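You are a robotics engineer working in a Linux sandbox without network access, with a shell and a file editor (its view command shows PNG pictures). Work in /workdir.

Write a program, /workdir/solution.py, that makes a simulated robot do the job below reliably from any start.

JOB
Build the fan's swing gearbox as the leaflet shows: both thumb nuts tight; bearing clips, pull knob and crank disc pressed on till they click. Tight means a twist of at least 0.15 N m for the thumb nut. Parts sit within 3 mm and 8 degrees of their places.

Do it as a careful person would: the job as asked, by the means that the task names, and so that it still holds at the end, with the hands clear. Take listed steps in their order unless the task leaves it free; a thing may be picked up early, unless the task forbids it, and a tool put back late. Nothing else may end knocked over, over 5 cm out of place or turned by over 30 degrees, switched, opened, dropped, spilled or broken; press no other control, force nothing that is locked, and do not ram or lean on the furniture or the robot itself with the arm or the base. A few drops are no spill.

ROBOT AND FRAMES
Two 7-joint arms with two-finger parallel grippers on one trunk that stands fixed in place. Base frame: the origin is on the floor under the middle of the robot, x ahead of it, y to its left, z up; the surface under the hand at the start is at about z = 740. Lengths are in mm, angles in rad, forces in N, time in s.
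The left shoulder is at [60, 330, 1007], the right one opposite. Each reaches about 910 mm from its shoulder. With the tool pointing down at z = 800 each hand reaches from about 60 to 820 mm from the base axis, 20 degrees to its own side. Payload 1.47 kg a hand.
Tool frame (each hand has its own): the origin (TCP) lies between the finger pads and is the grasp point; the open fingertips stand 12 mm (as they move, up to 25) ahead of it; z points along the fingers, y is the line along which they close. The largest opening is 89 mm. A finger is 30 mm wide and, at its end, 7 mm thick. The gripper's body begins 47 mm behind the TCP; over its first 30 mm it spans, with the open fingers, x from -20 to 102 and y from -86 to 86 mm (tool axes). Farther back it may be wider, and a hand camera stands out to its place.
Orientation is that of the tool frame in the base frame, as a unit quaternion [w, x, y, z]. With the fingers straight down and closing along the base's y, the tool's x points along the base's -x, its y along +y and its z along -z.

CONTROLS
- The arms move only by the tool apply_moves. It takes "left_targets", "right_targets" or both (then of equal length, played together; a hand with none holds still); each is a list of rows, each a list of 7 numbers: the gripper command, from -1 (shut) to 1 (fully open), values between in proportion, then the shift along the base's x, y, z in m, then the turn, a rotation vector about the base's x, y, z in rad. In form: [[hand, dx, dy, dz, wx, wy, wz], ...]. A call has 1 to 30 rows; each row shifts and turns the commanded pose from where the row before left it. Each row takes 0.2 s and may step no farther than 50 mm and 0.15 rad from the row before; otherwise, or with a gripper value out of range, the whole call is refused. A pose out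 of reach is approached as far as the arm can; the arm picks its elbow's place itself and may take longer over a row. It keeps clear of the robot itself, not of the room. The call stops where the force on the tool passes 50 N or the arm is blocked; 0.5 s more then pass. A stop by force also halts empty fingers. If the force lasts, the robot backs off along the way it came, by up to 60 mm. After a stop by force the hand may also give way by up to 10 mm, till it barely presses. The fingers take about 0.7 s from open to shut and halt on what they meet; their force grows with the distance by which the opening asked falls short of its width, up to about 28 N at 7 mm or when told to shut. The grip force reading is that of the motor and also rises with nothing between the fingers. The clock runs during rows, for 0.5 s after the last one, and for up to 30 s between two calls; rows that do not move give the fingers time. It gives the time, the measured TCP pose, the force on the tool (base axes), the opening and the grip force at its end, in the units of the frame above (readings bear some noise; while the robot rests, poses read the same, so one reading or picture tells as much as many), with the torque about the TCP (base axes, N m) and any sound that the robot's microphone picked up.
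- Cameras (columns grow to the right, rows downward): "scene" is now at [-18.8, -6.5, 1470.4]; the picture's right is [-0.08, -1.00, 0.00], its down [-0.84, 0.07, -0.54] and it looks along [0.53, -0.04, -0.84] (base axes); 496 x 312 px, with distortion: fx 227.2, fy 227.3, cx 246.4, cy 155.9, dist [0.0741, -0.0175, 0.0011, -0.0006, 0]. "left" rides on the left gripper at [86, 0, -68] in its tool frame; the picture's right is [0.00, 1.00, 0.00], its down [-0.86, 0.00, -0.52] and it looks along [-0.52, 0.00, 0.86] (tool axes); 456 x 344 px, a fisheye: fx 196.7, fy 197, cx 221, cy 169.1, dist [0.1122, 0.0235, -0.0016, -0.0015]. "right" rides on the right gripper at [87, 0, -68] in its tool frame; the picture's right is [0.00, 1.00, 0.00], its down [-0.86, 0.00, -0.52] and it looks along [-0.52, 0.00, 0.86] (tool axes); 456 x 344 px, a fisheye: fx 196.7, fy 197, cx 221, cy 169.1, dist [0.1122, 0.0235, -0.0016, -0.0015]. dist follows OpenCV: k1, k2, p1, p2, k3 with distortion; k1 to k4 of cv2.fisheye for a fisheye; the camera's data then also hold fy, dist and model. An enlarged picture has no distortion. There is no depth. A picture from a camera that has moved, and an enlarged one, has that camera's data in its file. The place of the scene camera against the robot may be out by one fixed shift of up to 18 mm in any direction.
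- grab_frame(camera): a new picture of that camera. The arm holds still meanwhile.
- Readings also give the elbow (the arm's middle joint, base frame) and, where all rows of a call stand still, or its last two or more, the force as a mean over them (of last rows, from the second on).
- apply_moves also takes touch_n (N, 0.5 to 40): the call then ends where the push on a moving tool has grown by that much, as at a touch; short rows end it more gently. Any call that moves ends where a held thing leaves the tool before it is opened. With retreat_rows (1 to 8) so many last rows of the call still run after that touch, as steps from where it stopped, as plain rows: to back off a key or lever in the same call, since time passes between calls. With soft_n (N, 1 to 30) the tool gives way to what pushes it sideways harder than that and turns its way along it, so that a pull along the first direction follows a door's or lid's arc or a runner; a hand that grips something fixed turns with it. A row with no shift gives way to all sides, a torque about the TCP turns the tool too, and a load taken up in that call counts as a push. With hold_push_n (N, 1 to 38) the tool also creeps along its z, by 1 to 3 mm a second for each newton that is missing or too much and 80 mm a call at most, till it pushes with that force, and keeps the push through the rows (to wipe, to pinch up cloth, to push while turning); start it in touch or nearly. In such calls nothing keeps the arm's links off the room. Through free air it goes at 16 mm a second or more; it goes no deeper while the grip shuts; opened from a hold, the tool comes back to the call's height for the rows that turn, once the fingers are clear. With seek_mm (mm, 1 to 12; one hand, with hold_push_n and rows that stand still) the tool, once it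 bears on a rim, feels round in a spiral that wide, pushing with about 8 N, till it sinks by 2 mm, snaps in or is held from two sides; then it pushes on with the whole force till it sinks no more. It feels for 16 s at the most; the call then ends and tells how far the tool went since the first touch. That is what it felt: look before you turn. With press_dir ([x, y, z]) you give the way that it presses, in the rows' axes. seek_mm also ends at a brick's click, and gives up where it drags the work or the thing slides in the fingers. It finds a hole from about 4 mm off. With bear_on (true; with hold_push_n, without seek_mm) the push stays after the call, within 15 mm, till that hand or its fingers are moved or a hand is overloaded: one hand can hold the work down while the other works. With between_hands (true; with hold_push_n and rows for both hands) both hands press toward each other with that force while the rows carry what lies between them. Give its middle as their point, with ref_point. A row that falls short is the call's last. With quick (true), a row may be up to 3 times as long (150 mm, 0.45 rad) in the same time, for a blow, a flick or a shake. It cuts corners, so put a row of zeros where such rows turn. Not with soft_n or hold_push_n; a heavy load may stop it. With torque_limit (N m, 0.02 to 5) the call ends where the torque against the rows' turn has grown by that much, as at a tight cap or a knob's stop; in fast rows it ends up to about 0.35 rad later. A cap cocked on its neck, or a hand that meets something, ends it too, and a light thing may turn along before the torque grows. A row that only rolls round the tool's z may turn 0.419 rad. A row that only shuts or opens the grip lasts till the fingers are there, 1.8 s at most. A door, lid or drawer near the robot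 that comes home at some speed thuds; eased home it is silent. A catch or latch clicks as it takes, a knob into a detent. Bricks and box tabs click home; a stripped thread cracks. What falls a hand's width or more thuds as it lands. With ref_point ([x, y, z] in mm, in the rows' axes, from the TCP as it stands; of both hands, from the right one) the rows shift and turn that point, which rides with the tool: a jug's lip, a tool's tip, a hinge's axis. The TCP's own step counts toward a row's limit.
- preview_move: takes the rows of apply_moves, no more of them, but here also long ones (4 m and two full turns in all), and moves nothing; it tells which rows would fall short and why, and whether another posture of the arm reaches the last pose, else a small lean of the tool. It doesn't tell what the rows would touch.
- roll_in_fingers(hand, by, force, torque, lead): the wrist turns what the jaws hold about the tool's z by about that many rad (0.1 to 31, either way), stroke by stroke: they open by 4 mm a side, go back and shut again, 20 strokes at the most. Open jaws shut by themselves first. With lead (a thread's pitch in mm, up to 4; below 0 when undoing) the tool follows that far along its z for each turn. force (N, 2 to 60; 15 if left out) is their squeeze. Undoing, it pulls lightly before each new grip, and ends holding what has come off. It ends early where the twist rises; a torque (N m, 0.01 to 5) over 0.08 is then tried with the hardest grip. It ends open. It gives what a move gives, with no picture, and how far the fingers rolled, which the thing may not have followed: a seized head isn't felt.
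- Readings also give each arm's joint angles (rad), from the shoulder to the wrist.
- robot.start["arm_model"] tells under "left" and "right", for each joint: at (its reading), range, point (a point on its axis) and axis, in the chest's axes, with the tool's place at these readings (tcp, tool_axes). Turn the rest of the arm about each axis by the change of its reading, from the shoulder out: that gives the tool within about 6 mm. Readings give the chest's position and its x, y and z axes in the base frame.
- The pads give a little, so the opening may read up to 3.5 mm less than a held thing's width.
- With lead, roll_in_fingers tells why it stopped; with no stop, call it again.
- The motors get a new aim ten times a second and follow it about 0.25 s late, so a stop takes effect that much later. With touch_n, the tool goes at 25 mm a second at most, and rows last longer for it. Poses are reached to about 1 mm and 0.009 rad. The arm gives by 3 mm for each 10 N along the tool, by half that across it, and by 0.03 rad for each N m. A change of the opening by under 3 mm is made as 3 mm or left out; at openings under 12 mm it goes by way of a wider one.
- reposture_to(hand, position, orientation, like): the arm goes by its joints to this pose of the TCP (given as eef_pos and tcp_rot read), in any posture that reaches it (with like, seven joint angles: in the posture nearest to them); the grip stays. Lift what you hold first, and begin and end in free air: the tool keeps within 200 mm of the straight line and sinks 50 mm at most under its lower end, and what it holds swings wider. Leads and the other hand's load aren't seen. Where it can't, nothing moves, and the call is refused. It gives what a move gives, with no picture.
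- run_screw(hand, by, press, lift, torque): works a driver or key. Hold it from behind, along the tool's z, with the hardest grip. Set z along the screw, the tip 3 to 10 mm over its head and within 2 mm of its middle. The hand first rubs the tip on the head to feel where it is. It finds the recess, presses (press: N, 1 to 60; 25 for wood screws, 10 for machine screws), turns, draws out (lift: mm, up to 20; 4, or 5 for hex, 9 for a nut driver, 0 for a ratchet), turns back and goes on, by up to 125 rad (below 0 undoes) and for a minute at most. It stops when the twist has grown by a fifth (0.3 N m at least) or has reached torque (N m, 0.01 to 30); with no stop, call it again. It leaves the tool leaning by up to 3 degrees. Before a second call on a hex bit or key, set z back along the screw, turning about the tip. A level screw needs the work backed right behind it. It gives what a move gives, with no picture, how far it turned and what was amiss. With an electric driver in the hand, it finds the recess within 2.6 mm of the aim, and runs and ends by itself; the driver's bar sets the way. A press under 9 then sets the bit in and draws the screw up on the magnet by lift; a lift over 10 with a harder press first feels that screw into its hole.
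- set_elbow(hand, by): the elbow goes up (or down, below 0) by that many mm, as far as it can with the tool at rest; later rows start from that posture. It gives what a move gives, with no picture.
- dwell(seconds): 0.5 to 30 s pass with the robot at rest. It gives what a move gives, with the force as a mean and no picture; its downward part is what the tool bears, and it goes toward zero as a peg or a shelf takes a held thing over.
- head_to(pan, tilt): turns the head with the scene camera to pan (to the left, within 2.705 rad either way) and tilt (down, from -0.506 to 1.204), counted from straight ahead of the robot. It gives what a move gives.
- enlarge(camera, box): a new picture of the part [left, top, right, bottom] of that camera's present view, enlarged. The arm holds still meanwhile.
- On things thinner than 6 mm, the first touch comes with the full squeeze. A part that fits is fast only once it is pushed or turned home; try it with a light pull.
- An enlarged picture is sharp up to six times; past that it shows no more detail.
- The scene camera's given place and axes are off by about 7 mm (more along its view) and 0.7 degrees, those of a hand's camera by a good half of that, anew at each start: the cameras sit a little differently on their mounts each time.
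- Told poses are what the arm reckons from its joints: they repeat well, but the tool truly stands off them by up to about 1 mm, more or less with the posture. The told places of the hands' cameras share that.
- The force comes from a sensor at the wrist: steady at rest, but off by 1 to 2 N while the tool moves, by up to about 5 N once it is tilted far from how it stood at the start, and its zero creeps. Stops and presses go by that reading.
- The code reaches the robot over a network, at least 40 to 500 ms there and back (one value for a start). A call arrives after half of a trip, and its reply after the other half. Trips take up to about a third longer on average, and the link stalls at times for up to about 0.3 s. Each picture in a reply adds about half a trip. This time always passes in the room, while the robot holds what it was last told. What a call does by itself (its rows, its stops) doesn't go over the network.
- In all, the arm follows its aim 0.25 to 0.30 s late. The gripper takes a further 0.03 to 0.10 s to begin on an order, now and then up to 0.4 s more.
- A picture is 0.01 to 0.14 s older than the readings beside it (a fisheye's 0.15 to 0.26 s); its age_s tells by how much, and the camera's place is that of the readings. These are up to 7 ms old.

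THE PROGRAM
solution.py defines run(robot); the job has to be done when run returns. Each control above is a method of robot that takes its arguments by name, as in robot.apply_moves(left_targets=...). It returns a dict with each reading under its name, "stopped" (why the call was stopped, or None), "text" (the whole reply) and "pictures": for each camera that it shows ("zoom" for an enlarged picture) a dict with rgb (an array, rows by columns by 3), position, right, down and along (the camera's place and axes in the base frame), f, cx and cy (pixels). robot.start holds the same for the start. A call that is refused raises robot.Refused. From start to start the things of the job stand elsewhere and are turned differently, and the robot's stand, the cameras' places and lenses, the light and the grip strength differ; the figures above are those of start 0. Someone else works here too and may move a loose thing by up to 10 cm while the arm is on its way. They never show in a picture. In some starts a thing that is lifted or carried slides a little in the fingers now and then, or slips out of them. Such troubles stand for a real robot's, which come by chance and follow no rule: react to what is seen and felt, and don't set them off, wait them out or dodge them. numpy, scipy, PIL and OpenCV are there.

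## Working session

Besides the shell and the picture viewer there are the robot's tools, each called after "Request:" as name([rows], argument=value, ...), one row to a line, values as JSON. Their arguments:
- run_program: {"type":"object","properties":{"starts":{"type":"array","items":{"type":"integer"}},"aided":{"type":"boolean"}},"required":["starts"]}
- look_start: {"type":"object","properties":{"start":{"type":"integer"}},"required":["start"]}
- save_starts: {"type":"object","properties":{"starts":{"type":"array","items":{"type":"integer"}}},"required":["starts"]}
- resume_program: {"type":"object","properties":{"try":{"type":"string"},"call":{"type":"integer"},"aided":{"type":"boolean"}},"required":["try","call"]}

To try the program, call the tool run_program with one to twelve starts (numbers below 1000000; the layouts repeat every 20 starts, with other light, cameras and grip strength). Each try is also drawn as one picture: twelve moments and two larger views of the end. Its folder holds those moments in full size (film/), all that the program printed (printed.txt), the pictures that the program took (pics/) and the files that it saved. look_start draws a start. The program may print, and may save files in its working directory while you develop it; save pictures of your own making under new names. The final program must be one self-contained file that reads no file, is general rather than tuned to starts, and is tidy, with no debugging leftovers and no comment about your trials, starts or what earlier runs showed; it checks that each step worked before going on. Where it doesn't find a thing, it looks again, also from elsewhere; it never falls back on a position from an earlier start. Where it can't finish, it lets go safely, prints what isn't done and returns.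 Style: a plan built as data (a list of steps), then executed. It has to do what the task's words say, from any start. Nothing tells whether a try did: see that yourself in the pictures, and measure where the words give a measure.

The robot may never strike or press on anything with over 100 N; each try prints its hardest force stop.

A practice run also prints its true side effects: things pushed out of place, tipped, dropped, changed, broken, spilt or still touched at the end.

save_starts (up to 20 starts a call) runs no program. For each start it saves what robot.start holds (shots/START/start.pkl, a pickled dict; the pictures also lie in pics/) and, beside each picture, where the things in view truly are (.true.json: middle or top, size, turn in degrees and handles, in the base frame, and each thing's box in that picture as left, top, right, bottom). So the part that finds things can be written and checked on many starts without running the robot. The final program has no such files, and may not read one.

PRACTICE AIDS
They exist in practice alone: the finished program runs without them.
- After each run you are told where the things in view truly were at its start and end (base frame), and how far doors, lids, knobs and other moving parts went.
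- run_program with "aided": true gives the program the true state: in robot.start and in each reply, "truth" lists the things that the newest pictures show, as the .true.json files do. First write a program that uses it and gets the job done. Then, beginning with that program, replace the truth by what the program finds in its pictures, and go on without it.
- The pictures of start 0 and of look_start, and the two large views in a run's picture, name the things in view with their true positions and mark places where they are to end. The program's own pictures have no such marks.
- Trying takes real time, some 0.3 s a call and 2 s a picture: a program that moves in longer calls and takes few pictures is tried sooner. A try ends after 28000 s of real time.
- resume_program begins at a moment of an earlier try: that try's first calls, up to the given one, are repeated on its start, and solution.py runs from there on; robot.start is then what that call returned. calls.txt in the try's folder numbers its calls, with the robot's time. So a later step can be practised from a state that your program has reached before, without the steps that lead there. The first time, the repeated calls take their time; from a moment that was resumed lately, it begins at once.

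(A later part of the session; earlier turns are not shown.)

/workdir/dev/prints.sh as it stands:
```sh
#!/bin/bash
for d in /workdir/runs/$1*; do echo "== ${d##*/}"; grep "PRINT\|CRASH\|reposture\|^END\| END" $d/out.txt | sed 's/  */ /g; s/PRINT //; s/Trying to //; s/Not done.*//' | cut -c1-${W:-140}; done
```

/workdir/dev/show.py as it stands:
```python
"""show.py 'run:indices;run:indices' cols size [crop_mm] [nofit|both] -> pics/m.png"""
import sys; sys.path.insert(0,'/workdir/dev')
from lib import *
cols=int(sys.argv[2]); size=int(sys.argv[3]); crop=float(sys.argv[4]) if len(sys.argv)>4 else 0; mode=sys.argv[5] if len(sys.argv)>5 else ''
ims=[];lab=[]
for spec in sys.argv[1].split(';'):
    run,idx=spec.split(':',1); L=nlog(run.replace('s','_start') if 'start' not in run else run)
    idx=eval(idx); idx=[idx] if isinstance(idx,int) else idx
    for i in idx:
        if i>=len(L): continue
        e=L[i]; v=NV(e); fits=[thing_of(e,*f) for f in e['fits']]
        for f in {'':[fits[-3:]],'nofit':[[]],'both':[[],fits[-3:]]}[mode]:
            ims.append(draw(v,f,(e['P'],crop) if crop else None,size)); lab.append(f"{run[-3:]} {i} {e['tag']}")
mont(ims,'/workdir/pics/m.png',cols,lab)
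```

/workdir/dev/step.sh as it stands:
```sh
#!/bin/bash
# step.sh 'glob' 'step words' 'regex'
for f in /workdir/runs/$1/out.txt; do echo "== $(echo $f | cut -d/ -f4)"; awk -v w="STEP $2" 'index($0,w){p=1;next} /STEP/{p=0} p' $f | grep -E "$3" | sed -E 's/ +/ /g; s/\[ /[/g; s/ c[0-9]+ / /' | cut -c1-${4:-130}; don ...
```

Request:
run_program(starts=[220,221,223,224,226,227,228,231,233,236,237,238], aided=true)

```text
start 220: the program ran to its end; ended at 2340 s after 944 calls; force stops 0; side effects: none; picture: runs/036_start220/film.png
truly, at the start (base frame, mm): steel worm middle [498.0, 210.0, 753.0], turned -137.0 degrees; long steel axle middle [562.0, 209.0, 775.0], turned -90.0 degrees; long steel axle middle [562.0, 165.0, 775.0], turned -90.0 degrees; white worm wheel middle [298.0, -33.0, 756.0], turned 173.0 degrees; yellow double gear middle [418.0, 13.0, 760.0], turned 26.0 degrees; gear spacer middle [418.0, 80.0, 756.0], turned -167.0 degrees; large red gear middle [352.0, -195.0, 757.0], turned -90.0 degrees; clutch sleeve middle [271.0, 23.0, 749.0], turned -90.0 degrees; gear cover middle [464.0, -275.0, 761.0], turned -8.0 degrees; bearing clip middle [412.0, -119.0, 752.0], turned -126.0 degrees; bearing clip middle [513.0, 323.0, 752.0], turned -143.0 degrees; thumb nut middle [640.0, -142.0, 746.0], turned -89.0 degrees; thumb nut middle [552.0, -36.0, 754.0], turned 124.0 degrees; pull knob middle [324.0, -102.0, 758.0], turned -137.0 degrees; crank disc middle [571.0, -134.0, 757.0], turned -93.0 degrees; gear case middle [487.0, -50.0, 774.0], turned -90.0 degrees
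truly, at the end (base frame, mm): steel worm middle [489.0, -3.0, 762.0], turned 89.0 degrees; long steel axle middle [487.0, -76.0, 777.0], turned -147.0 degrees; white worm wheel middle [488.0, -25.0, 766.0], turned 77.0 degrees; yellow double gear middle [488.0, -48.0, 770.0], turned 71.0 degrees; gear spacer middle [487.0, -75.0, 766.0], turned -128.0 degrees; large red gear middle [487.0, -75.0, 779.0], turned 89.0 degrees; clutch sleeve middle [488.0, -24.0, 779.0], turned -8.0 degrees; gear cover middle [488.0, -51.0, 776.0], turned 89.0 degrees; bearing clip middle [508.0, -4.0, 768.0], turned -91.0 degrees; bearing clip middle [470.0, -3.0, 768.0], turned 89.0 degrees; thumb nut middle [486.0, -121.0, 795.0], turned 166.0 degrees; thumb nut middle [490.0, 21.0, 795.0], turned 73.0 degrees; pull knob middle [489.0, -25.0, 804.0], turned -35.0 degrees; crank disc middle [487.0, -76.0, 798.0], turned -92.0 degrees; white plug middle [543.0, 525.0, 746.0], turned 90.0 degrees; red plug middle [543.0, 483.0, 746.0], turned 90.0 degrees

start 221: the program ran to its end; ended at 2156 s after 1062 calls; force stops 0; side effects: none; picture: runs/036_start221/film.png
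truly, at the start (base frame, mm): steel worm middle [446.0, 81.0, 753.0], turned -109.0 degrees; long steel axle middle [612.0, 309.0, 775.0], turned -90.0 degrees; long steel axle middle [612.0, 265.0, 775.0], turned -90.0 degrees; white worm wheel middle [632.0, 32.0, 756.0], turned 45.0 degrees; yellow double gear middle [693.0, 166.0, 752.0], turned -18.0 degrees; gear spacer middle [432.0, 423.0, 756.0], turned -83.0 degrees; large red gear middle [402.0, -95.0, 757.0], turned -90.0 degrees; clutch sleeve middle [313.0, 16.0, 747.0], turned -85.0 degrees; gear cover middle [587.0, -175.0, 761.0], turned -90.0 degrees; bearing clip middle [668.0, 309.0, 752.0], turned 151.0 degrees; bearing clip middle [352.0, 201.0, 752.0], turned -146.0 degrees; thumb nut middle [644.0, -146.0, 754.0], turned 168.0 degrees; thumb nut middle [320.0, -289.0, 750.0], turned 69.0 degrees; pull knob middle [456.0, -211.0, 758.0], turned -102.0 degrees; crank disc middle [514.0, -98.0, 757.0], turned 89.0 degrees; gear case middle [537.0, 50.0, 774.0], turned -90.0 degrees
truly, at the end (base frame, mm): steel worm middle [540.0, 96.0, 762.0], turned -92.0 degrees; long steel axle middle [536.0, 24.0, 777.0], turned -47.0 degrees; white worm wheel middle [539.0, 75.0, 766.0], turned -83.0 degrees; yellow double gear middle [538.0, 51.0, 770.0], turned -116.0 degrees; gear spacer middle [536.0, 24.0, 766.0], turned 4.0 degrees; large red gear middle [536.0, 24.0, 779.0], turned 83.0 degrees; clutch sleeve middle [539.0, 75.0, 779.0], turned 65.0 degrees; gear cover middle [538.0, 50.0, 776.0], turned 87.0 degrees; bearing clip middle [558.0, 95.0, 768.0], turned 87.0 degrees; thumb nut middle [541.0, 121.0, 795.0], turned -49.0 degrees; thumb nut middle [534.0, -21.0, 795.0], turned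 28.0 degrees; pull knob middle [538.0, 75.0, 804.0], turned -37.0 degrees; crank disc middle [536.0, 24.0, 798.0], turned -93.0 degrees; purple plug middle [593.0, 541.0, 746.0], turned 90.0 degrees; red plug middle [593.0, 583.0, 746.0], turned 90.0 degrees; white plug middle [593.0, 625.0, 746.0], turned 90.0 degrees

start 223: the program ran to its end; ended at 2046 s after 976 calls; force stops 0; side effects: none; picture: runs/036_start223/film.png
truly, at the start (base frame, mm): steel worm middle [468.0, 38.0, 753.0], turned -139.0 degrees; long steel axle middle [662.0, 259.0, 775.0], turned -90.0 degrees; long steel axle middle [662.0, 215.0, 775.0], turned -90.0 degrees; white worm wheel middle [715.0, 29.0, 756.0], turned 140.0 degrees; yellow double gear middle [514.0, -100.0, 760.0], turned 36.0 degrees; gear spacer middle [614.0, 375.0, 756.0], turned -88.0 degrees; large red gear middle [452.0, -145.0, 757.0], turned -90.0 degrees; clutch sleeve middle [683.0, -36.0, 752.0], turned -146.0 degrees; gear cover middle [609.0, -305.0, 761.0], turned -98.0 degrees; bearing clip middle [414.0, 244.0, 752.0], turned 16.0 degrees; bearing clip middle [554.0, 338.0, 752.0], turned 74.0 degrees; thumb nut middle [515.0, -373.0, 754.0], turned 131.0 degrees; thumb nut middle [390.0, -326.0, 754.0], turned -156.0 degrees; pull knob middle [518.0, -42.0, 758.0], turned 75.0 degrees; crank disc middle [403.0, -103.0, 757.0], turned 3.0 degrees; blue work board middle [552.0, 0.0, 750.0], turned -90.0 degrees
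truly, at the end (base frame, mm): steel worm middle [588.0, 49.0, 762.0], turned 88.0 degrees; long steel axle middle [586.0, -24.0, 777.0], turned 85.0 degrees; white worm wheel middle [587.0, 27.0, 766.0], turned 26.0 degrees; yellow double gear middle [587.0, 3.0, 770.0], turned 94.0 degrees; gear spacer middle [586.0, -24.0, 766.0], turned 103.0 degrees; large red gear middle [586.0, -24.0, 779.0], turned -144.0 degrees; gear cover middle [586.0, 3.0, 776.0], turned 88.0 degrees; bearing clip middle [607.0, 48.0, 768.0], turned -92.0 degrees; bearing clip middle [569.0, 49.0, 768.0], turned -93.0 degrees; thumb nut middle [584.0, -69.0, 795.0], turned -25.0 degrees; thumb nut middle [589.0, 73.0, 795.0], turned -6.0 degrees; pull knob middle [587.0, 28.0, 804.0], turned -73.0 degrees; crank disc middle [586.0, -23.0, 798.0], turned -92.0 degrees; white plug middle [643.0, 575.0, 746.0], turned 90.0 degrees; red plug middle [643.0, 533.0, 746.0], turned 90.0 degrees; purple plug middle [643.0, 491.0, 746.0], turned 90.0 degrees

start 224: the program ran to its end; ended at 1099 s after 537 calls; force stops 0; side effects: none; picture: runs/036_start224/film.png
truly, at the start (base frame, mm): steel worm middle [660.0, 331.0, 753.0], turned 58.0 degrees; long steel axle middle [612.0, 259.0, 775.0], turned -90.0 degrees; short brass axle middle [612.0, 171.0, 765.0], turned -90.0 degrees; long steel axle middle [612.0, 215.0, 775.0], turned -90.0 degrees; white worm wheel middle [312.0, 233.0, 752.0], turned -6.0 degrees; yellow double gear middle [428.0, -32.0, 760.0], turned -84.0 degrees; gear spacer middle [367.0, 328.0, 756.0], turned 147.0 degrees; large red gear middle [402.0, -145.0, 757.0], turned -90.0 degrees; clutch sleeve middle [671.0, -125.0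, 752.0], turned -87.0 degrees; gear cover middle [561.0, -321.0, 761.0], turned 84.0 degrees; bearing clip middle [592.0, 325.0, 752.0], turned 148.0 degrees; bearing clip middle [362.0, 147.0, 752.0], turned -85.0 degrees; thumb nut middle [609.0, -12.0, 754.0], turned -139.0 degrees; thumb nut middle [338.0, -124.0, 754.0], turned 28.0 degrees; pull knob middle [673.0, -84.0, 758.0], turned -57.0 degrees; crank disc middle [486.0, -334.0, 757.0], turned -155.0 degrees
truly, at the end (base frame, mm): steel worm middle [537.0, 46.0, 762.0], turned -90.0 degrees; long steel axle middle [537.0, 25.0, 777.0], turned 107.0 degrees; short brass axle middle [537.0, 1.0, 767.0], turned 90.0 degrees; long steel axle middle [623.0, 219.0, 781.0], turned -88.0 degrees; white worm wheel middle [312.0, 233.0, 752.0], turned -6.0 degrees; yellow double gear middle [428.0, -32.0, 760.0], turned -84.0 degrees; gear spacer middle [367.0, 328.0, 756.0], turned 147.0 degrees; large red gear middle [402.0, -145.0, 757.0], turned -90.0 degrees; clutch sleeve middle [671.0, -125.0, 752.0], turned -87.0 degrees; gear cover middle [561.0, -321.0, 761.0], turned 84.0 degrees; bearing clip middle [518.0, 46.0, 768.0], turned 90.0 degrees; bearing clip middle [556.0, 46.0, 768.0], turned -90.0 degrees; thumb nut middle [609.0, -12.0, 754.0], turned -139.0 degrees; thumb nut middle [338.0, -124.0, 754.0], turned 28.0 degrees; pull knob middle [675.0, -83.0, 758.0], turned 32.0 degrees; crank disc middle [486.0, -334.0, 757.0], turned -155.0 degrees

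start 226: the program ran to its end; ended at 1927 s after 984 calls; force stops 0; side effects: none; picture: runs/036_start226/film.png
truly, at the start (base frame, mm): steel worm middle [476.0, -22.0, 753.0], turned 128.0 degrees; long steel axle middle [662.0, 309.0, 775.0], turned -90.0 degrees; long steel axle middle [662.0, 265.0, 775.0], turned -90.0 degrees; white worm wheel middle [642.0, 403.0, 756.0], turned 34.0 degrees; yellow double gear middle [482.0, 407.0, 760.0], turned -173.0 degrees; gear spacer middle [496.0, 283.0, 756.0], turned 144.0 degrees; large red gear middle [452.0, -95.0, 757.0], turned -90.0 degrees; clutch sleeve middle [408.0, 10.0, 752.0], turned 138.0 degrees; gear cover middle [645.0, -223.0, 761.0], turned 165.0 degrees; bearing clip middle [401.0, -24.0, 752.0], turned -65.0 degrees; bearing clip middle [378.0, 216.0, 752.0], turned -170.0 degrees; thumb nut middle [516.0, -86.0, 754.0], turned -79.0 degrees; thumb nut middle [529.0, -318.0, 754.0], turned -39.0 degrees; pull knob middle [623.0, -68.0, 758.0], turned -35.0 degrees; crank disc middle [666.0, -11.0, 757.0], turned -61.0 degrees; blue work board middle [552.0, 50.0, 750.0], turned -90.0 degrees
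truly, at the end (base frame, mm): steel worm middle [586.0, 99.0, 762.0], turned -90.0 degrees; long steel axle middle [586.0, 27.0, 777.0], turned -136.0 degrees; white worm wheel middle [586.0, 78.0, 766.0], turned 168.0 degrees; yellow double gear middle [586.0, 54.0, 770.0], turned -9.0 degrees; gear spacer middle [586.0, 27.0, 766.0], turned -34.0 degrees; large red gear middle [586.0, 27.0, 779.0], turned -116.0 degrees; clutch sleeve middle [586.0, 78.0, 779.0], turned 78.0 degrees; gear cover middle [586.0, 53.0, 776.0], turned -90.0 degrees; bearing clip middle [567.0, 99.0, 768.0], turned 90.0 degrees; bearing clip middle [605.0, 99.0, 768.0], turned -90.0 degrees; thumb nut middle [586.0, 123.0, 795.0], turned -45.0 degrees; thumb nut middle [586.0, -19.0, 795.0], turned 71.0 degrees; pull knob middle [586.0, 78.0, 804.0], turned -31.0 degrees; crank disc middle [586.0, 27.0, 798.0], turned -90.0 degrees; purple plug middle [643.0, 541.0, 746.0], turned 90.0 degrees; red plug middle [643.0, 583.0, 746.0], turned 90.0 degrees

start 227: the program ran to its end; ended at 2625 s after 1283 calls; force stops 0; side effects: none; picture: runs/036_start227/film.png
truly, at the start (base frame, mm): steel worm middle [714.0, -4.0, 753.0], turned -176.0 degrees; long steel axle middle [712.0, 309.0, 775.0], turned -90.0 degrees; long steel axle middle [712.0, 265.0, 775.0], turned -90.0 degrees; white worm wheel middle [413.0, 43.0, 753.0], turned -164.0 degrees; yellow double gear middle [431.0, 227.0, 760.0], turned 103.0 degrees; gear spacer middle [701.0, 176.0, 756.0], turned 54.0 degrees; large red gear middle [502.0, -95.0, 757.0], turned -90.0 degrees; clutch sleeve middle [728.0, -46.0, 752.0], turned -91.0 degrees; gear cover middle [626.0, -263.0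, 761.0], turned 77.0 degrees; bearing clip middle [501.0, 148.0, 752.0], turned -117.0 degrees; bearing clip middle [498.0, 66.0, 752.0], turned -61.0 degrees; thumb nut middle [473.0, -234.0, 754.0], turned 118.0 degrees; thumb nut middle [759.0, -87.0, 754.0], turned -34.0 degrees; pull knob middle [424.0, -166.0, 758.0], turned -146.0 degrees; crank disc middle [538.0, -337.0, 757.0], turned -53.0 degrees; blue work board middle [602.0, 50.0, 750.0], turned -90.0 degrees
truly, at the end (base frame, mm): steel worm middle [637.0, 95.0, 762.0], turned -91.0 degrees; long steel axle middle [635.0, 23.0, 777.0], turned -97.0 degrees; white worm wheel middle [636.0, 74.0, 766.0], turned -77.0 degrees; yellow double gear middle [635.0, 50.0, 770.0], turned -124.0 degrees; gear spacer middle [635.0, 23.0, 766.0], turned 94.0 degrees; large red gear middle [635.0, 23.0, 779.0], turned 50.0 degrees; clutch sleeve middle [636.0, 74.0, 779.0], turned -54.0 degrees; gear cover middle [636.0, 48.0, 776.0], turned -91.0 degrees; bearing clip middle [655.0, 95.0, 768.0], turned 89.0 degrees; bearing clip middle [617.0, 96.0, 768.0], turned 89.0 degrees; thumb nut middle [634.0, -22.0, 795.0], turned 96.0 degrees; thumb nut middle [637.0, 120.0, 795.0], turned -56.0 degrees; pull knob middle [636.0, 74.0, 804.0], turned -65.0 degrees; crank disc middle [635.0, 23.0, 798.0], turned -92.0 degrees; purple plug middle [693.0, 541.0, 746.0], turned 90.0 degrees; red plug middle [693.0, 583.0, 746.0], turned 90.0 degrees

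start 228: the program ran to its end; ended at 2329 s after 948 calls; force stops 0; side effects: none; picture: runs/036_start228/film.png
truly, at the start (base frame, mm): steel worm middle [551.0, 1.0, 753.0], turned -87.0 degrees; long steel axle middle [512.0, 259.0, 775.0], turned -90.0 degrees; short brass axle middle [512.0, 171.0, 765.0], turned -90.0 degrees; long steel axle middle [512.0, 215.0, 775.0], turned -90.0 degrees; white worm wheel middle [349.0, 272.0, 756.0], turned -99.0 degrees; yellow double gear middle [258.0, 36.0, 760.0], turned -136.0 degrees; gear spacer middle [573.0, 137.0, 756.0], turned -37.0 degrees; large red gear middle [302.0, -145.0, 757.0], turned -90.0 degrees; clutch sleeve middle [319.0, -55.0, 752.0], turned 57.0 degrees; gear cover middle [356.0, -302.0, 761.0], turned 8.0 degrees; bearing clip middle [454.0, 376.0, 752.0], turned -10.0 degrees; bearing clip middle [542.0, 92.0, 752.0], turned -78.0 degrees; thumb nut middle [568.0, -205.0, 754.0], turned 65.0 degrees; thumb nut middle [458.0, 113.0, 754.0], turned 34.0 degrees; pull knob middle [267.0, -213.0, 758.0], turned -108.0 degrees; crank disc middle [223.0, -263.0, 756.0], turned 128.0 degrees
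truly, at the end (base frame, mm): steel worm middle [439.0, 49.0, 762.0], turned 86.0 degrees; long steel axle middle [434.0, -23.0, 777.0], turned 88.0 degrees; long steel axle middle [438.0, 28.0, 777.0], turned 161.0 degrees; white worm wheel middle [438.0, 28.0, 766.0], turned 16.0 degrees; yellow double gear middle [436.0, 4.0, 770.0], turned -140.0 degrees; gear spacer middle [434.0, -23.0, 766.0], turned -131.0 degrees; large red gear middle [434.0, -23.0, 779.0], turned 108.0 degrees; clutch sleeve middle [438.0, 28.0, 779.0], turned 39.0 degrees; gear cover middle [436.0, 3.0, 776.0], turned 86.0 degrees; bearing clip middle [420.0, 50.0, 768.0], turned 86.0 degrees; bearing clip middle [458.0, 48.0, 768.0], turned 86.0 degrees; thumb nut middle [431.0, -68.0, 795.0], turned -50.0 degrees; thumb nut middle [441.0, 74.0, 795.0], turned 13.0 degrees; pull knob middle [438.0, 28.0, 804.0], turned -23.0 degrees; crank disc middle [434.0, -23.0, 798.0], turned -93.0 degrees; white plug middle [493.0, 575.0, 746.0], turned 90.0 degrees

start 231: the program ran to its end; ended at 2093 s after 964 calls; force stops 0; side effects: none; picture: runs/036_start231/film.png
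truly, at the start (base frame, mm): steel worm middle [286.0, 251.0, 753.0], turned -95.0 degrees; long steel axle middle [512.0, 259.0, 775.0], turned -90.0 degrees; long steel axle middle [512.0, 215.0, 775.0], turned -90.0 degrees; white worm wheel middle [252.0, 342.0, 756.0], turned 98.0 degrees; yellow double gear middle [561.0, 312.0, 760.0], turned -165.0 degrees; gear spacer middle [306.0, 186.0, 756.0], turned 23.0 degrees; large red gear middle [302.0, -145.0, 757.0], turned -90.0 degrees; clutch sleeve middle [379.0, 84.0, 752.0], turned 151.0 degrees; gear cover middle [525.0, -211.0, 761.0], turned -77.0 degrees; bearing clip middle [264.0, 113.0, 752.0], turned 106.0 degrees; bearing clip middle [499.0, 81.0, 752.0], turned 6.0 degrees; thumb nut middle [331.0, -3.0, 754.0], turned 119.0 degrees; thumb nut middle [317.0, 79.0, 754.0], turned -27.0 degrees; pull knob middle [293.0, -93.0, 758.0], turned 144.0 degrees; crank disc middle [229.0, 3.0, 757.0], turned -125.0 degrees; purple plug middle [493.0, 491.0, 746.0], turned 90.0 degrees
truly, at the end (base frame, mm): steel worm middle [436.0, 45.0, 762.0], turned -91.0 degrees; long steel axle middle [435.0, -27.0, 777.0], turned 71.0 degrees; long steel axle middle [436.0, 24.0, 777.0], turned 164.0 degrees; white worm wheel middle [436.0, 24.0, 766.0], turned 143.0 degrees; yellow double gear middle [436.0, 0.0, 770.0], turned 74.0 degrees; gear spacer middle [435.0, -27.0, 766.0], turned -178.0 degrees; large red gear middle [435.0, -27.0, 779.0], turned 41.0 degrees; clutch sleeve middle [436.0, 24.0, 779.0], turned 4.0 degrees; gear cover middle [435.0, -2.0, 776.0], turned 89.0 degrees; bearing clip middle [417.0, 45.0, 768.0], turned 89.0 degrees; bearing clip middle [455.0, 44.0, 768.0], turned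 -91.0 degrees; thumb nut middle [437.0, 69.0, 795.0], turned 16.0 degrees; thumb nut middle [434.0, -73.0, 795.0], turned 92.0 degrees; pull knob middle [436.0, 24.0, 804.0], turned -58.0 degrees; crank disc middle [435.0, -27.0, 798.0], turned -91.0 degrees; white plug middle [493.0, 575.0, 746.0], turned 90.0 degrees

start 233: the program ran to its end; ended at 2090 s after 1022 calls; force stops 0; side effects: none; picture: runs/036_start233/film.png
truly, at the start (base frame, mm): steel worm middle [577.0, 382.0, 753.0], turned 52.0 degrees; long steel axle middle [662.0, 259.0, 775.0], turned -90.0 degrees; long steel axle middle [662.0, 215.0, 775.0], turned -90.0 degrees; white worm wheel middle [448.0, 356.0, 756.0], turned -95.0 degrees; yellow double gear middle [517.0, -7.0, 760.0], turned 123.0 degrees; gear spacer middle [383.0, 191.0, 756.0], turned 114.0 degrees; large red gear middle [452.0, -145.0, 757.0], turned -90.0 degrees; clutch sleeve middle [694.0, -27.0, 752.0], turned -36.0 degrees; gear cover middle [577.0, -304.0, 761.0], turned 47.0 degrees; bearing clip middle [651.0, 344.0, 752.0], turned 74.0 degrees; bearing clip middle [600.0, 116.0, 752.0], turned -116.0 degrees; thumb nut middle [466.0, 75.0, 754.0], turned 65.0 degrees; thumb nut middle [726.0, -232.0, 754.0], turned -137.0 degrees; pull knob middle [354.0, -106.0, 755.0], turned 164.0 degrees; crank disc middle [505.0, -174.0, 757.0], turned -67.0 degrees; blue work board middle [552.0, 0.0, 750.0], turned -90.0 degrees
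truly, at the end (base frame, mm): steel worm middle [587.0, 45.0, 762.0], turned -90.0 degrees; long steel axle middle [588.0, -27.0, 777.0], turned -169.0 degrees; white worm wheel middle [588.0, 24.0, 766.0], turned 25.0 degrees; yellow double gear middle [588.0, 0.0, 770.0], turned -146.0 degrees; gear spacer middle [588.0, -27.0, 766.0], turned 24.0 degrees; large red gear middle [588.0, -27.0, 779.0], turned 110.0 degrees; gear cover middle [588.0, -1.0, 776.0], turned -89.0 degrees; thumb nut middle [587.0, 69.0, 795.0], turned -87.0 degrees; thumb nut middle [588.0, -73.0, 795.0], turned -124.0 degrees; pull knob middle [588.0, 24.0, 804.0], turned -108.0 degrees; crank disc middle [588.0, -27.0, 798.0], turned -90.0 degrees; white plug middle [643.0, 575.0, 746.0], turned 90.0 degrees; red plug middle [643.0, 533.0, 746.0], turned 90.0 degrees; purple plug middle [643.0, 491.0, 746.0], turned 90.0 degrees

start 236: the program ran to its end; ended at 1955 s after 944 calls; force stops 0; side effects: none; picture: runs/036_start236/film.png
truly, at the start (base frame, mm): steel worm middle [658.0, -31.0, 753.0], turned -107.0 degrees; long steel axle middle [612.0, 309.0, 775.0], turned -90.0 degrees; long steel axle middle [612.0, 265.0, 775.0], turned -90.0 degrees; white worm wheel middle [490.0, 421.0, 756.0], turned -40.0 degrees; yellow double gear middle [356.0, 261.0, 760.0], turned -30.0 degrees; gear spacer middle [392.0, 89.0, 756.0], turned 102.0 degrees; large red gear middle [402.0, -95.0, 757.0], turned -90.0 degrees; clutch sleeve middle [459.0, -337.0, 752.0], turned 125.0 degrees; gear cover middle [556.0, -142.0, 761.0], turned 88.0 degrees; bearing clip middle [690.0, 248.0, 744.0], turned -64.0 degrees; bearing clip middle [466.0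, 298.0, 752.0], turned 17.0 degrees; thumb nut middle [450.0, 87.0, 754.0], turned 151.0 degrees; thumb nut middle [665.0, -154.0, 754.0], turned 146.0 degrees; pull knob middle [309.0, -105.0, 750.0], turned 148.0 degrees; crank disc middle [321.0, -290.0, 755.0], turned -48.0 degrees; blue work board middle [502.0, 50.0, 750.0], turned -90.0 degrees
truly, at the end (base frame, mm): long steel axle middle [538.0, 25.0, 777.0], turned 138.0 degrees; long steel axle middle [538.0, 76.0, 777.0], turned -148.0 degrees; white worm wheel middle [538.0, 76.0, 766.0], turned 155.0 degrees; yellow double gear middle [537.0, 52.0, 770.0], turned 164.0 degrees; gear spacer middle [537.0, 25.0, 766.0], turned -127.0 degrees; large red gear middle [538.0, 25.0, 779.0], turned -21.0 degrees; clutch sleeve middle [538.0, 76.0, 779.0], turned -20.0 degrees; gear cover middle [538.0, 51.0, 776.0], turned -90.0 degrees; bearing clip middle [519.0, 97.0, 768.0], turned 90.0 degrees; bearing clip middle [557.0, 97.0, 768.0], turned -91.0 degrees; thumb nut middle [538.0, 122.0, 795.0], turned 58.0 degrees; thumb nut middle [537.0, -20.0, 795.0], turned 45.0 degrees; pull knob middle [538.0, 76.0, 804.0], turned -97.0 degrees; crank disc middle [538.0, 25.0, 798.0], turned -91.0 degrees; purple plug middle [593.0, 541.0, 746.0], turned 90.0 degrees; red plug middle [593.0, 583.0, 746.0], turned 90.0 degrees

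start 237: the program ran to its end; ended at 2287 s after 1022 calls; force stops 0; side effects: none; picture: runs/036_start237/film.png
truly, at the start (base frame, mm): steel worm middle [380.0, 36.0, 753.0], turned -112.0 degrees; long steel axle middle [612.0, 159.0, 775.0], turned -90.0 degrees; long steel axle middle [612.0, 115.0, 775.0], turned -90.0 degrees; white worm wheel middle [481.0, 203.0, 756.0], turned -105.0 degrees; yellow double gear middle [444.0, -123.0, 760.0], turned 30.0 degrees; gear spacer middle [311.0, 95.0, 746.0], turned -87.0 degrees; large red gear middle [402.0, -245.0, 757.0], turned -90.0 degrees; clutch sleeve middle [510.0, -277.0, 752.0], turned 170.0 degrees; gear cover middle [622.0, -298.0, 761.0], turned -18.0 degrees; bearing clip middle [574.0, 218.0, 752.0], turned -52.0 degrees; bearing clip middle [411.0, 203.0, 752.0], turned -109.0 degrees; thumb nut middle [366.0, -437.0, 754.0], turned -4.0 degrees; thumb nut middle [560.0, -207.0, 754.0], turned 12.0 degrees; pull knob middle [695.0, -207.0, 750.0], turned -30.0 degrees; crank disc middle [633.0, -196.0, 757.0], turned 118.0 degrees; gear case middle [537.0, -100.0, 774.0], turned -90.0 degrees
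truly, at the end (base frame, mm): steel worm middle [536.0, -53.0, 762.0], turned 89.0 degrees; long steel axle middle [533.0, -125.0, 777.0], turned 158.0 degrees; long steel axle middle [534.0, -74.0, 777.0], turned 144.0 degrees; white worm wheel middle [535.0, -74.0, 766.0], turned 4.0 degrees; yellow double gear middle [534.0, -98.0, 770.0], turned -48.0 degrees; gear spacer middle [534.0, -125.0, 766.0], turned -159.0 degrees; large red gear middle [534.0, -125.0, 779.0], turned 129.0 degrees; clutch sleeve middle [534.0, -74.0, 779.0], turned 59.0 degrees; gear cover middle [533.0, -99.0, 776.0], turned 89.0 degrees; bearing clip middle [554.0, -54.0, 768.0], turned -91.0 degrees; bearing clip middle [516.0, -53.0, 768.0], turned 89.0 degrees; thumb nut middle [532.0, -171.0, 795.0], turned -90.0 degrees; thumb nut middle [536.0, -29.0, 795.0], turned 41.0 degrees; pull knob middle [534.0, -74.0, 804.0], turned -14.0 degrees; crank disc middle [533.0, -125.0, 798.0], turned -91.0 degrees; white plug middle [593.0, 475.0, 746.0], turned 90.0 degrees

start 238: the program ran to its end; ended at 2560 s after 1047 calls; force stops 0; side effects: none; picture: runs/036_start238/film.png
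truly, at the start (base frame, mm): steel worm middle [637.0, 303.0, 753.0], turned 13.0 degrees; long steel axle middle [612.0, 259.0, 775.0], turned -90.0 degrees; long steel axle middle [612.0, 215.0, 775.0], turned -90.0 degrees; white worm wheel middle [407.0, 350.0, 756.0], turned -67.0 degrees; yellow double gear middle [620.0, 26.0, 760.0], turned -68.0 degrees; gear spacer middle [334.0, 280.0, 756.0], turned -59.0 degrees; large red gear middle [402.0, -145.0, 757.0], turned -90.0 degrees; clutch sleeve middle [662.0, -274.0, 752.0], turned -39.0 degrees; gear cover middle [425.0, 3.0, 761.0], turned -109.0 degrees; bearing clip middle [528.0, 343.0, 752.0], turned -88.0 degrees; bearing clip middle [315.0, 243.0, 744.0], turned 33.0 degrees; thumb nut middle [637.0, -239.0, 754.0], turned 89.0 degrees; thumb nut middle [313.0, -236.0, 746.0], turned 45.0 degrees; pull knob middle [572.0, -275.0, 758.0], turned 1.0 degrees; crank disc middle [444.0, -356.0, 757.0], turned 164.0 degrees; gear case middle [537.0, 0.0, 774.0], turned -90.0 degrees
truly, at the end (base frame, mm): steel worm middle [539.0, 46.0, 762.0], turned 89.0 degrees; long steel axle middle [537.0, -26.0, 777.0], turned 130.0 degrees; long steel axle middle [538.0, 25.0, 777.0], turned 104.0 degrees; white worm wheel middle [538.0, 25.0, 766.0], turned 111.0 degrees; yellow double gear middle [538.0, 1.0, 770.0], turned 66.0 degrees; gear spacer middle [537.0, -26.0, 766.0], turned -156.0 degrees; large red gear middle [537.0, -26.0, 779.0], turned 101.0 degrees; clutch sleeve middle [539.0, 25.0, 779.0], turned 9.0 degrees; gear cover middle [538.0, -1.0, 776.0], turned 89.0 degrees; bearing clip middle [558.0, 45.0, 768.0], turned 89.0 degrees; bearing clip middle [520.0, 46.0, 768.0],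 turned 89.0 degrees; thumb nut middle [540.0, 70.0, 795.0], turned 33.0 degrees; thumb nut middle [536.0, -72.0, 795.0], turned -168.0 degrees; pull knob middle [538.0, 25.0, 804.0], turned 40.0 degrees; crank disc middle [537.0, -26.0, 798.0], turned -91.0 degrees; white plug middle [593.0, 575.0, 746.0], turned 90.0 degrees
```

```bash
cd /workdir; cp -r src bak/src_036; dev/prints.sh 036; dev/step.sh '036*224' 'put in the second steel' '.' 170 | head -90
```

```text
== 036_start220
2339 c944 v229 END real 3407 cpu 267
== 036_start221
 979 c492 v137 put on the worm wheel: the white worm wheel is not where it was.
2156 c1062 v250 END real 3429 cpu 348
== 036_start223
2046 c976 v241 END real 3302 cpu 307
== 036_start224
 708 c358 v103 put in the first steel axle: the long steel axle slipped from the fingers.
 813 c416 v121 put in the second steel axle: the fingers did not shut on the long steel axle.
 836 c427 v124 put in the second steel axle: the fingers did not shut on the long steel axle.
 866 c440 v127 put in the second steel axle: the fingers did not shut on the long steel axle.
 910 c458 v130 put in the second steel axle: the fingers did not shut on the long steel axle.
 943 c469 v133 put in the second steel axle: the fingers did not shut on the long steel axle.
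 982 c486 v136 put in the second steel axle: the fingers did not shut on the long steel axle.
1014 c499 v139 put in the second steel axle: the long steel axle is not where it was.
1088 c533 v150 put in the second steel axle: the fingers did not shut on the long steel axle.
1088 c533 v150 Stopped: 8 attempts to put in the second steel axle failed. 
1099 c537 v150 END real 1535 cpu 225
== 036_start226
1439 c743 v198 put on the second thumb nut: the thumb nut is not where it was.
1927 c984 v240 END real 3071 cpu 281
== 036_start227
2164 c1073 v257 put on the pull knob: there is no way to grip the pull knob.
2202 c1080 v260 put on the pull knob: there is no way to grip the pull knob.
2243 c1089 v263 put on the pull knob: there is no way to grip the pull knob.
2404 c1161 v290 put on the pull knob: the pull knob is not where it was.
2625 c1283 v315 END real 3965 cpu 505
== 036_start228
 711 c283 v89 put on the second bearing clip: the bearing clip is not where it was.
2328 c948 v240 END real 3261 cpu 280
== 036_start231
1197 c594 v166 put on the cover: the gear cover is not where it was.
2093 c964 v234 END real 3257 cpu 313
== 036_start233
1203 c646 v177 put on the cover: the gear cover is not where it was.
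2090 c1022 v251 END real 3211 cpu 337
== 036_start236
1955 c944 v235 END real 2910 cpu 264
== 036_start237
 495 c200 v64 lay the worm in its bearings: the steel worm slipped from the fingers.
 746 c326 v95 put on the second bearing clip: the bearing clip is not where it was.
1095 c511 v139 put on the worm wheel: the white worm wheel slipped from the fingers.
2287 c1022 v252 END real 3330 cpu 316
== 036_start238
 572 c214 v74 put on the first bearing clip: the bearing clip is not where it was.
1456 c631 v177 put on the clutch sleeve: the clutch sleeve slipped from the fingers.
2337 c941 v235 put on the pull knob: the pull knob slipped from the fingers.
2559 c1047 v260 END real 3671 cpu 318
== 036_start224
 788 v119 locate long steel axle at [560.9 29.3 781.6] lean 59 yaw -95.4 err [22.9 4.3 4.6] ev [0.46 0.5 235.29] merit 4.1 OK 7.2s
 788 v119 grasp long steel axle 2.56 left w6 o20 pitch 45 tip [-3.9 0. 47. ] tool [558.5 4.5 812.7] yaw 85 tilt -14 6.8s
 805 v120 track glance long steel axle at [563. 33.3 781.6] lean 59 yaw 87.9 err [25. 8.3 4.6] ev [0.49 0.53 118.62] moved [2.18 4.01 0. ]
 809 v120 feel free tips [-15.1 25.1 56.6] miss [0.1 -0.1 -0.4] F [-0.5 0. 0. ]
 811 v121 feel free tips [-14.6 25.1 40.3] miss [0.1 -0.6 -0.2] F [-0.3 0. 0. ]
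 813 v121 PRINT Trying to put in the second steel axle: the fingers did not shut on the long steel axle.
 818 v122 track review gearbox at [537. -0.8 776.1] lean 0 yaw -90.0 err ? ev [0.67 0.98 2140.71] moved [-0.31 0.06 0. ]
 818 v122 track review thumb nut at [608.6 -12.7 754.4] lean 0 yaw -248.6 err [-0.4 -0.7 0.4] ev [0.71 0.87 166.89] moved [-0.2 -0.22 0. ]
 818 v122 track review long steel axle at [563.2 32. 781.6] lean 59 yaw 89.6 err [25.2 7. 4.6] ev [0.55 0.51 110.78] moved [0.2 -1.31 0. ]
 818 v122 grasp long steel axle 1.85 left w6 o20 pitch -30 tip [6.7 0. 44.9] tool [561.9 2.7 806.9] yaw -92 tilt 29 3.5s
 828 v123 track glance long steel axle at [563.4 33.2 781.6] lean 59 yaw -90.9 err [25.4 8.2 4.6] ev [0.53 0.48 136.15] moved [0.34 -0.11 0. ]
 832 v123 feel free tips [-15.2 26.1 60.1] miss [0.1 -0.1 -0.1] F [-0.1 0. -0.1]
 832 v124 track glance long steel axle at [563.7 32.7 781.6] lean 59 yaw -90.3 err [25.7 7.7 4.6] ev [0.51 0.42 128.61] moved [0.3 -0.44 0. ]
 834 v124 feel free tips [-15.1 26.4 37. ] miss [-0.1 0.3 0. ] F [-0.1 0.1 0. ]
 836 v124 PRINT Trying to put in the second steel axle: the fingers did not shut on the long steel axle.
 841 v125 track review gearbox at [537.5 -1.9 776.1] lean 0 yaw -90.1 err ? ev [0.64 0.98 2216.85] moved [0.47 -1.15 0. ]
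 841 v125 track review large red gear at [401.9 -146.9 757.1] lean 0 yaw 38.5 err [-0.1 -1.9 0.1] ev [0.72 0.92 234.15] moved [-0.01 -1.38 0. ]
 841 v125 track review yellow double gear at [427.9 -33.7 759.9] lean 0 yaw -237.6 err [-0.1 -1.7 -0.1] ev [0.73 0.92 286.96] moved [0.09 -1.33 0. ]
 841 v125 track review pull knob at [674.6 -85.3 758.4] lean 90 yaw -58.4 err [-0.4 -2.3 0.4] ev [0.62 0.9 187.19] moved [1.7 -0.59 0. ]
 841 v125 track review thumb nut at [609. -13.6 754.4] lean 0 yaw -248.6 err [0. -1.6 0.4] ev [0.83 0.81 157.55] moved [0.28 -1.17 0. ]
 841 v125 track review clutch sleeve at [671.2 -127.2 752.5] lean 0 yaw -192.4 err [0.2 -2.2 0.5] ev [0.79 0.88 127.07] moved [0.32 -1.64 0. ]
 841 v125 track review long steel axle at [564. 32.7 781.6] lean 59 yaw -90.2 err [26. 7.7 4.6] ev [0.51 0.48 135.67] moved [0.28 0.03 0. ]
 841 v125 grasp long steel axle 2.71 left w6 o20 pitch 30 tip [-7.9 0. 39.8] tool [562.4 5.8 803.1] yaw 98 tilt -28 8.0s
 856 v126 track glance long steel axle at [563.8 33. 781.6] lean 59 yaw -262.0 err [25.8 8. 4.6] ev [0.51 0.52 125.96] moved [0.17 0.25 0. ]
 860 v126 feel free tips [-18.7 21.7 62.5] miss [-0.1 -0.5 -0.4] F [-0.3 -0.1 -0.3]
 863 v127 feel free tips [-19.8 28.6 33. ] miss [0.1 -0.3 -0.5] F [-0.2 0. -0.2]
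 866 v127 PRINT Trying to put in the second steel axle: the fingers did not shut on the long steel axle.
 871 v128 track review gearbox at [536.9 -0.7 776.1] lean 0 yaw -90.1 err ? ev [0.73 0.98 2392.31] moved [-0.54 1.17 0. ]
 871 v128 track review thumb nut at [608.8 -12.6 754.4] lean 0 yaw -248.6 err [-0.2 -0.6 0.4] ev [0.71 0.94 168.6 ] moved [0.08 -0.12 0. ]
 871 v128 track review long steel axle at [565.1 33.2 781.6] lean 59 yaw -258.4 err [27.1 8.2 4.6] ev [0.48 0.44 111.83] moved [1.25 0.27 0. ]
 871 v128 grasp long steel axle 2.78 right w6 o20 pitch -0 tip [1.5 0. 39.5] tool [563.9 0.5 799.7] yaw -90 tilt 59 10.0s
 900 v129 track glance long steel axle at [563.9 32.6 781.6] lean 59 yaw -90.4 err [25.9 7.6 4.6] ev [0.5 0.51 137.52] moved [0. -0.4 0. ]
 905 v129 feel free tips [-22. 27.1 66.3] miss [0.5 -0.3 -0. ] F [-0.8 2.8 -0.2]
 905 v130 track glance long steel axle at [564. 32.5 781.6] lean 59 yaw -90.1 err [26. 7.5 4.6] ev [0.48 0.57 115.87] moved [0.11 -0.11 0. ]
 908 v130 feel free tips [-22.1 26.9 38.8] miss [-0.1 0. 0. ] F [-0.6 2.5 -0.2]
 910 v130 PRINT Trying to put in the second steel axle: the fingers did not shut on the long steel axle.
 916 v131 track review gearbox at [537.2 -0.6 776.1] lean 0 yaw -90.2 err ? ev [0.7 0.97 2314.37] moved [0.31 0.12 0. ]
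 916 v131 track review large red gear at [401.6 -144.9 757.1] lean 0 yaw 38.5 err [-0.4 0.1 0.1] ev [0.75 0.93 234.36] moved [-0.29 0.58 0. ]
 916 v131 track review yellow double gear at [427.8 -32.2 759.9] lean 0 yaw -237.6 err [-0.2 -0.2 -0.1] ev [0.77 0.9 287.56] moved [-0. 0.22 0. ]
 916 v131 track review pull knob at [673.8 -83.9 758.4] lean 90 yaw -58.4 err [-1.2 -0.9 0.4] ev [0.63 0.92 188.08] moved [0.87 0.79 0. ]
 916 v131 track review thumb nut at [608.6 -12.4 754.4] lean 0 yaw -248.6 err [-0.4 -0.4 0.4] ev [0.84 0.84 157.76] moved [-0.16 0. 0. ]
 916 v131 track review clutch sleeve at [670.3 -125.7 752.5] lean 0 yaw -192.4 err [-0.7 -0.7 0.5] ev [0.81 0.9 127.1 ] moved [-0.59 -0.11 0. ]
 916 v131 track review long steel axle at [563.7 33.4 781.6] lean 59 yaw -90.3 err [25.7 8.4 4.6] ev [0.54 0.45 135.87] moved [-0.22 0.99 0. ]
 916 v131 grasp long steel axle 3.21 right w6 o20 pitch -142 tip [-1.7 0. 34.6] tool [568.3 30.7 801.6] yaw 82 tilt -20 12.2s
 934 v132 track glance long steel axle at [563.1 32.4 781.6] lean 59 yaw 80.1 err [25.1 7.4 4.6] ev [0.5 0.53 124.95] moved [-0.87 -0.01 0. ]
 938 v132 feel free tips [-39.4 33.2 61.5] miss [-0.1 -0.2 0.3] F [0.1 0.8 0. ]
 940 v133 feel free tips [-40.3 25.2 31.3] miss [-1.2 -0.2 0.6] F [0.2 1. 0.1]
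 943 v133 PRINT Trying to put in the second steel axle: the fingers did not shut on the long steel axle.
 951 v134 track review gearbox at [537.4 -0.7 776.1] lean 0 yaw -90.3 err ? ev [0.74 0.99 2123.2 ] moved [0.13 -0.04 0. ]
 951 v134 track review thumb nut at [608.8 -12.8 754.4] lean 0 yaw -248.6 err [-0.2 -0.8 0.4] ev [0.75 0.86 167.76] moved [0.07 -0.33 0. ]
 951 v134 track review long steel axle at [562.3 31.2 781.6] lean 59 yaw 78.2 err [24.3 6.2 4.6] ev [0.46 0.51 113.01] moved [-0.75 -1.25 0. ]
 951 v134 grasp long steel axle 3.02 left w6 o13 pitch 150 tip [-3. 0. 32.2] tool [562.8 23.5 798. ] yaw -92 tilt 29 10.4s
 972 v135 track glance long steel axle at [563.8 31.9 781.6] lean 59 yaw -90.5 err [25.8 6.9 4.6] ev [0.54 0.49 136.97] moved [0.69 -0.59 0. ]
 977 v135 feel free tips [-35.3 26.3 59.8] miss [0. -0.4 -0.5] F [-0.1 0.2 -0.2]
 977 v136 track glance long steel axle at [564.1 32. 781.6] lean 59 yaw -90.3 err [26.1 7. 4.6] ev [0.5 0.53 134.31] moved [0.28 0.17 0. ]
 979 v136 feel free tips [-35.6 26.2 27.5] miss [-0.4 -0.2 -0.6] F [-0.2 0.3 -0.1]
 982 v136 PRINT Trying to put in the second steel axle: the fingers did not shut on the long steel axle.
 989 v137 track review gearbox at [537.4 -1.6 776.1] lean 0 yaw -90.1 err ? ev [0.65 0.98 2219.34] moved [0.07 -0.96 0. ]
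 989 v137 track review large red gear at [401.7 -146.7 757.1] lean 0 yaw 38.5 err [-0.3 -1.7 0.1] ev [0.69 0.93 234.29] moved [-0.14 -1.19 0. ]
 989 v137 track review yellow double gear at [427.8 -33.5 759.9] lean 0 yaw -237.6 err [-0.2 -1.5 -0.1] ev [0.73 0.94 287.14] moved [0.02 -1.09 0. ]
 989 v137 track review pull knob at [674.6 -85.1 758.4] lean 90 yaw -58.4 err [-0.4 -2.1 0.4] ev [0.62 0.9 187.14] moved [1.72 -0.36 0. ]
 989 v137 track review thumb nut at [609.1 -13.4 754.4] lean 0 yaw -248.6 err [0.1 -1.4 0.4] ev [0.8 0.83 157.58] moved [0.32 -0.96 0. ]
 989 v137 track review clutch sleeve at [671.2 -127. 752.5] lean 0 yaw -192.4 err [0.2 -2. 0.5] ev [0.78 0.89 127.08] moved [0.3 -1.42 0. ]
 989 v137 track review long steel axle at [563.9 33. 781.6] lean 59 yaw -90.2 err [25.9 8. 4.6] ev [0.52 0.48 135.68] moved [-0.14 0.94 0. ]
 989 v137 grasp long steel axle 3.94 right w6 o20 pitch 60 tip [-9.2 0. 44.4] tool [560.8 12.8 807.1] yaw 98 tilt 2 9.4s
1010 v138 track glance long steel axle at [563.7 32.1 781.6] lean 59 yaw -262.4 err [25.7 7.1 4.6] ev [0.48 0.52 126.33] moved [-0.37 0.1 0. ]
1014 v138 feel free tips [-13.9 22.8 57. ] miss [-0.5 0.2 -0.8] F [0.2 1. -0.2]
1014 v139 track glance long steel axle at [562. 35.4 781.6] lean 59 yaw -262.4 err [24. 10.4 4.6] ev [0.24 0.36 74.09] moved [-1.73 3.27 0. ]
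1014 v139 PRINT Trying to put in the second steel axle: the long steel axle is not where it was.
1018 v140 track review gearbox at [537.3 -0.8 776.1] lean 0 yaw -90.2 err ? ev [0.72 0.99 2404.1 ] moved [-0.12 0.83 0. ]
1018 v140 track review thumb nut at [609.1 -12.9 754.4] lean 0 yaw -248.6 err [0.1 -0.9 0.4] ev [0.72 0.93 169.43] moved [0.31 -0.42 0. ]
1039 v144 locate long steel axle at [618.5 219. 779.1] lean 21 yaw 46.9 err [-4.5 -0. -1.9] ev [0.33 0.31 155.86] merit 0.9 no 1.9s
1045 v146 locate long steel axle at [621.1 250.3 760.7] lean 90 yaw -269.9 err [-1.9 31.3 -20.3] ev [0.44 0. 263.94] merit 0.5 no 2.2s
1054 v148 locate long steel axle at [563.9 30.6 764.9] lean 88 yaw 89.8 err [25.9 5.6 -12.1] ev [0.53 0.55 243.93] merit 5.5 OK 4.8s
1054 v148 grasp long steel axle 7.04 left w6 o13 pitch 60 tip [3.9 0. 39.8] tool [563.8 6.2 790.8] yaw 90 tilt -28 8.3s
1054 v148 grasp long steel axle none 3.9s
1078 v149 track glance long steel axle at [563.9 31.6 764.9] lean 88 yaw -269.9 err [25.9 6.6 -12.1] ev [0.48 0.57 149.88] moved [0.06 0.98 0. ]
1084 v149 feel free tips [-20.1 26.7 30.7] miss [0.1 0.3 -0.3] F [-0.4 0.1 -0.2]
1084 v150 track glance long steel axle at [563.6 31.6 764.9] lean 88 yaw -270.0 err [25.6 6.6 -12.1] ev [0.34 0.38 77.9 ] moved [-0.34 0.01 0. ]
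1085 v150 feel free tips [-20.2 26.6 19.9] miss [0.4 0.4 -0.9] F [-0.3 0.4 -0.2]
1086 v150 opening 2.4 asked 0 N 24.6
1088 v150 PRINT Trying to put in the second steel axle: the fingers did not shut on the long steel axle.
1088 v150 PRINT Stopped: 8 attempts to put in the second steel axle failed. Not done: put in the second steel axle; put on the worm wheel; put on the double gear; put on 
1088 v150 Traceback (most recent call last):
 File "solution.py", line 2101, in run
 carry_out(fitter, to_do[0])
 ~~~~~~~~~^^^^^^^^^^^^^^^^^^
 File "solution.py", line 2195, in carry_out
```

```bash
cd /workdir && dev/step.sh '036*224' 'put in the first steel' '.' 170 | head -60; python3 dev/show.py '036s224:103,104,105,106,107,108,118,119,143,144,147,148' 4 340
```

```text
== 036_start224
 686 v101 grasp long steel axle 0.63 left w6 o20 pitch -0 tip [0. 0. 36.5] tool [612.1 214.5 809.1] yaw 111 tilt 0 1.1s
 698 v102 track glance long steel axle at [612.1 214. 775. ] lean 0 yaw -249.1 err [0.1 -1. 0. ] ev [0.82 0.57 59.73] moved [0.05 -0.51 0. ]
 701 v102 feel free tips [-215.5 74.4 57.6] miss [-0. 0.6 -0.9] F [-0.1 0.3 -0.2]
 701 v103 track glance long steel axle at [612. 214.5 775. ] lean 0 yaw -249.1 err [-0. -0.5 0. ] ev [0.78 0.43 93.11] moved [-0.13 0.56 0. ]
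 703 v103 feel free tips [-215.3 74.7 35.5] miss [0.4 -0.1 -0.7] F [0. 0.3 -0.2]
 705 v103 opening 6.1 asked 0 N 27.6
 708 v103 STOPPED apply_moves stopped in row 4 (left hand): the held thing left the tool; the commanded pose is now the measured one
 708 v103 PRINT Trying to put in the first steel axle: the long steel axle slipped from the fingers.
 712 v104 track review long steel axle at [611.9 258.2 775. ] lean 0 yaw -66.3 err [-0.1 -0.8 0. ] ev [0.58 0.4 92.1 ] moved [-0.26 0. 0. ]
 724 v108 locate long steel axle at [622.7 222.8 780.1] lean 22 yaw -9.6 err [0.7 4.8 -0.9] ev [0.45 0.33 172.34] merit 2.4 no 1.5s
 724 v108 grasp long steel axle 0.63 left w6 o20 pitch -0 tip [0. 0. 36.5] tool [612.1 258.2 809.1] yaw 69 tilt 0 1.0s
 730 v109 track glance long steel axle at [612.3 258.4 775. ] lean 0 yaw 68.7 err [0.3 -0.6 0. ] ev [0.72 0.47 60.09] moved [0.17 0.22 0. ]
 733 v109 feel free tips [-259.6 75.1 58.5] miss [0.7 0.2 0. ] F [0. 0.2 0. ]
 733 v110 track glance long steel axle at [611.8 257.5 775. ] lean 0 yaw 68.7 err [-0.2 -1.5 0. ] ev [0.62 0.3 92.92] moved [-0.47 -0.91 0. ]
 736 v110 feel free tips [-258.3 74.5 35.8] miss [0.6 -0.2 -0.4] F [-0.2 0.2 -0.2]
 737 v110 opening 6.1 asked 0 N 26.8
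 740 v111 load [-0.2 -0.1 -0.2] pitch -0.0 [0.48 0.23 36.17] err [-1. -1.6 0.7]
 740 v111 goal [537.5 24.8 810.5] yaw -90 tilt 0 lean 0 0.0s
 747 v112 track glance gearbox at [537.1 -1. 774.5] lean 0 yaw -90.1 err ? ev [0.71 0.98 2107.1 ] moved [-0.25 -0.11 0.04]
 750 v113 load [-0.4 0. -0.4] pitch -0.0 [0.57 0. 35.92] err [-0.5 0.3 0.8]
 755 v113 feel free part [-25.6 -0.5 42. ] low 15.0 miss [-0.5 0.1 0.3] F [-0.4 0.1 -0.2]
 755 v114 track glance gearbox at [537.6 -0.8 774.5] lean 0 yaw -90.0 err ? ev [0.69 0.83 1506.94] moved [0.56 0.22 0.01]
 755 v115 load [0.1 0.1 0.1] pitch -0.0 [0.37 0.1 35.6 ] err [-0.3 0.7 1. ]
 758 v115 feel TOUCH part [-25.8 -0.2 35.3] low 8.3 miss [-0.1 0.4 8.8] F [-0.3 0.4 -0.4]
 769 v115 RUBBED part [-25.8 -0.1 34.2] low 7.2 [-1.1 1.4 -0.5]
 770 v115 feel TOUCH part [-25.7 -0.2 29.7] low 2.7 miss [-0.1 -0.2 3.6] F [0. 0.2 0. ]
 779 v117 track measure gearbox at [537.3 -0.8 774.7] lean 0 yaw -90.1 err ? ev [0.67 0.98 3285.13] moved [-0.35 -0.08 0.17]
 779 v117 track measure gearbox at [537.3 -0.8 776.2] lean 0 yaw -90.1 err ? ev [0.7 0.98 3282.64] moved [-0.34 -0.07 0.16]
 779 v117 MEASURE long steel axle True miss [-0.1 0.1 0.1] ang 0.7 ev [0.71 0.02 168.92] err [-0.6 -0.3 0.3]
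```

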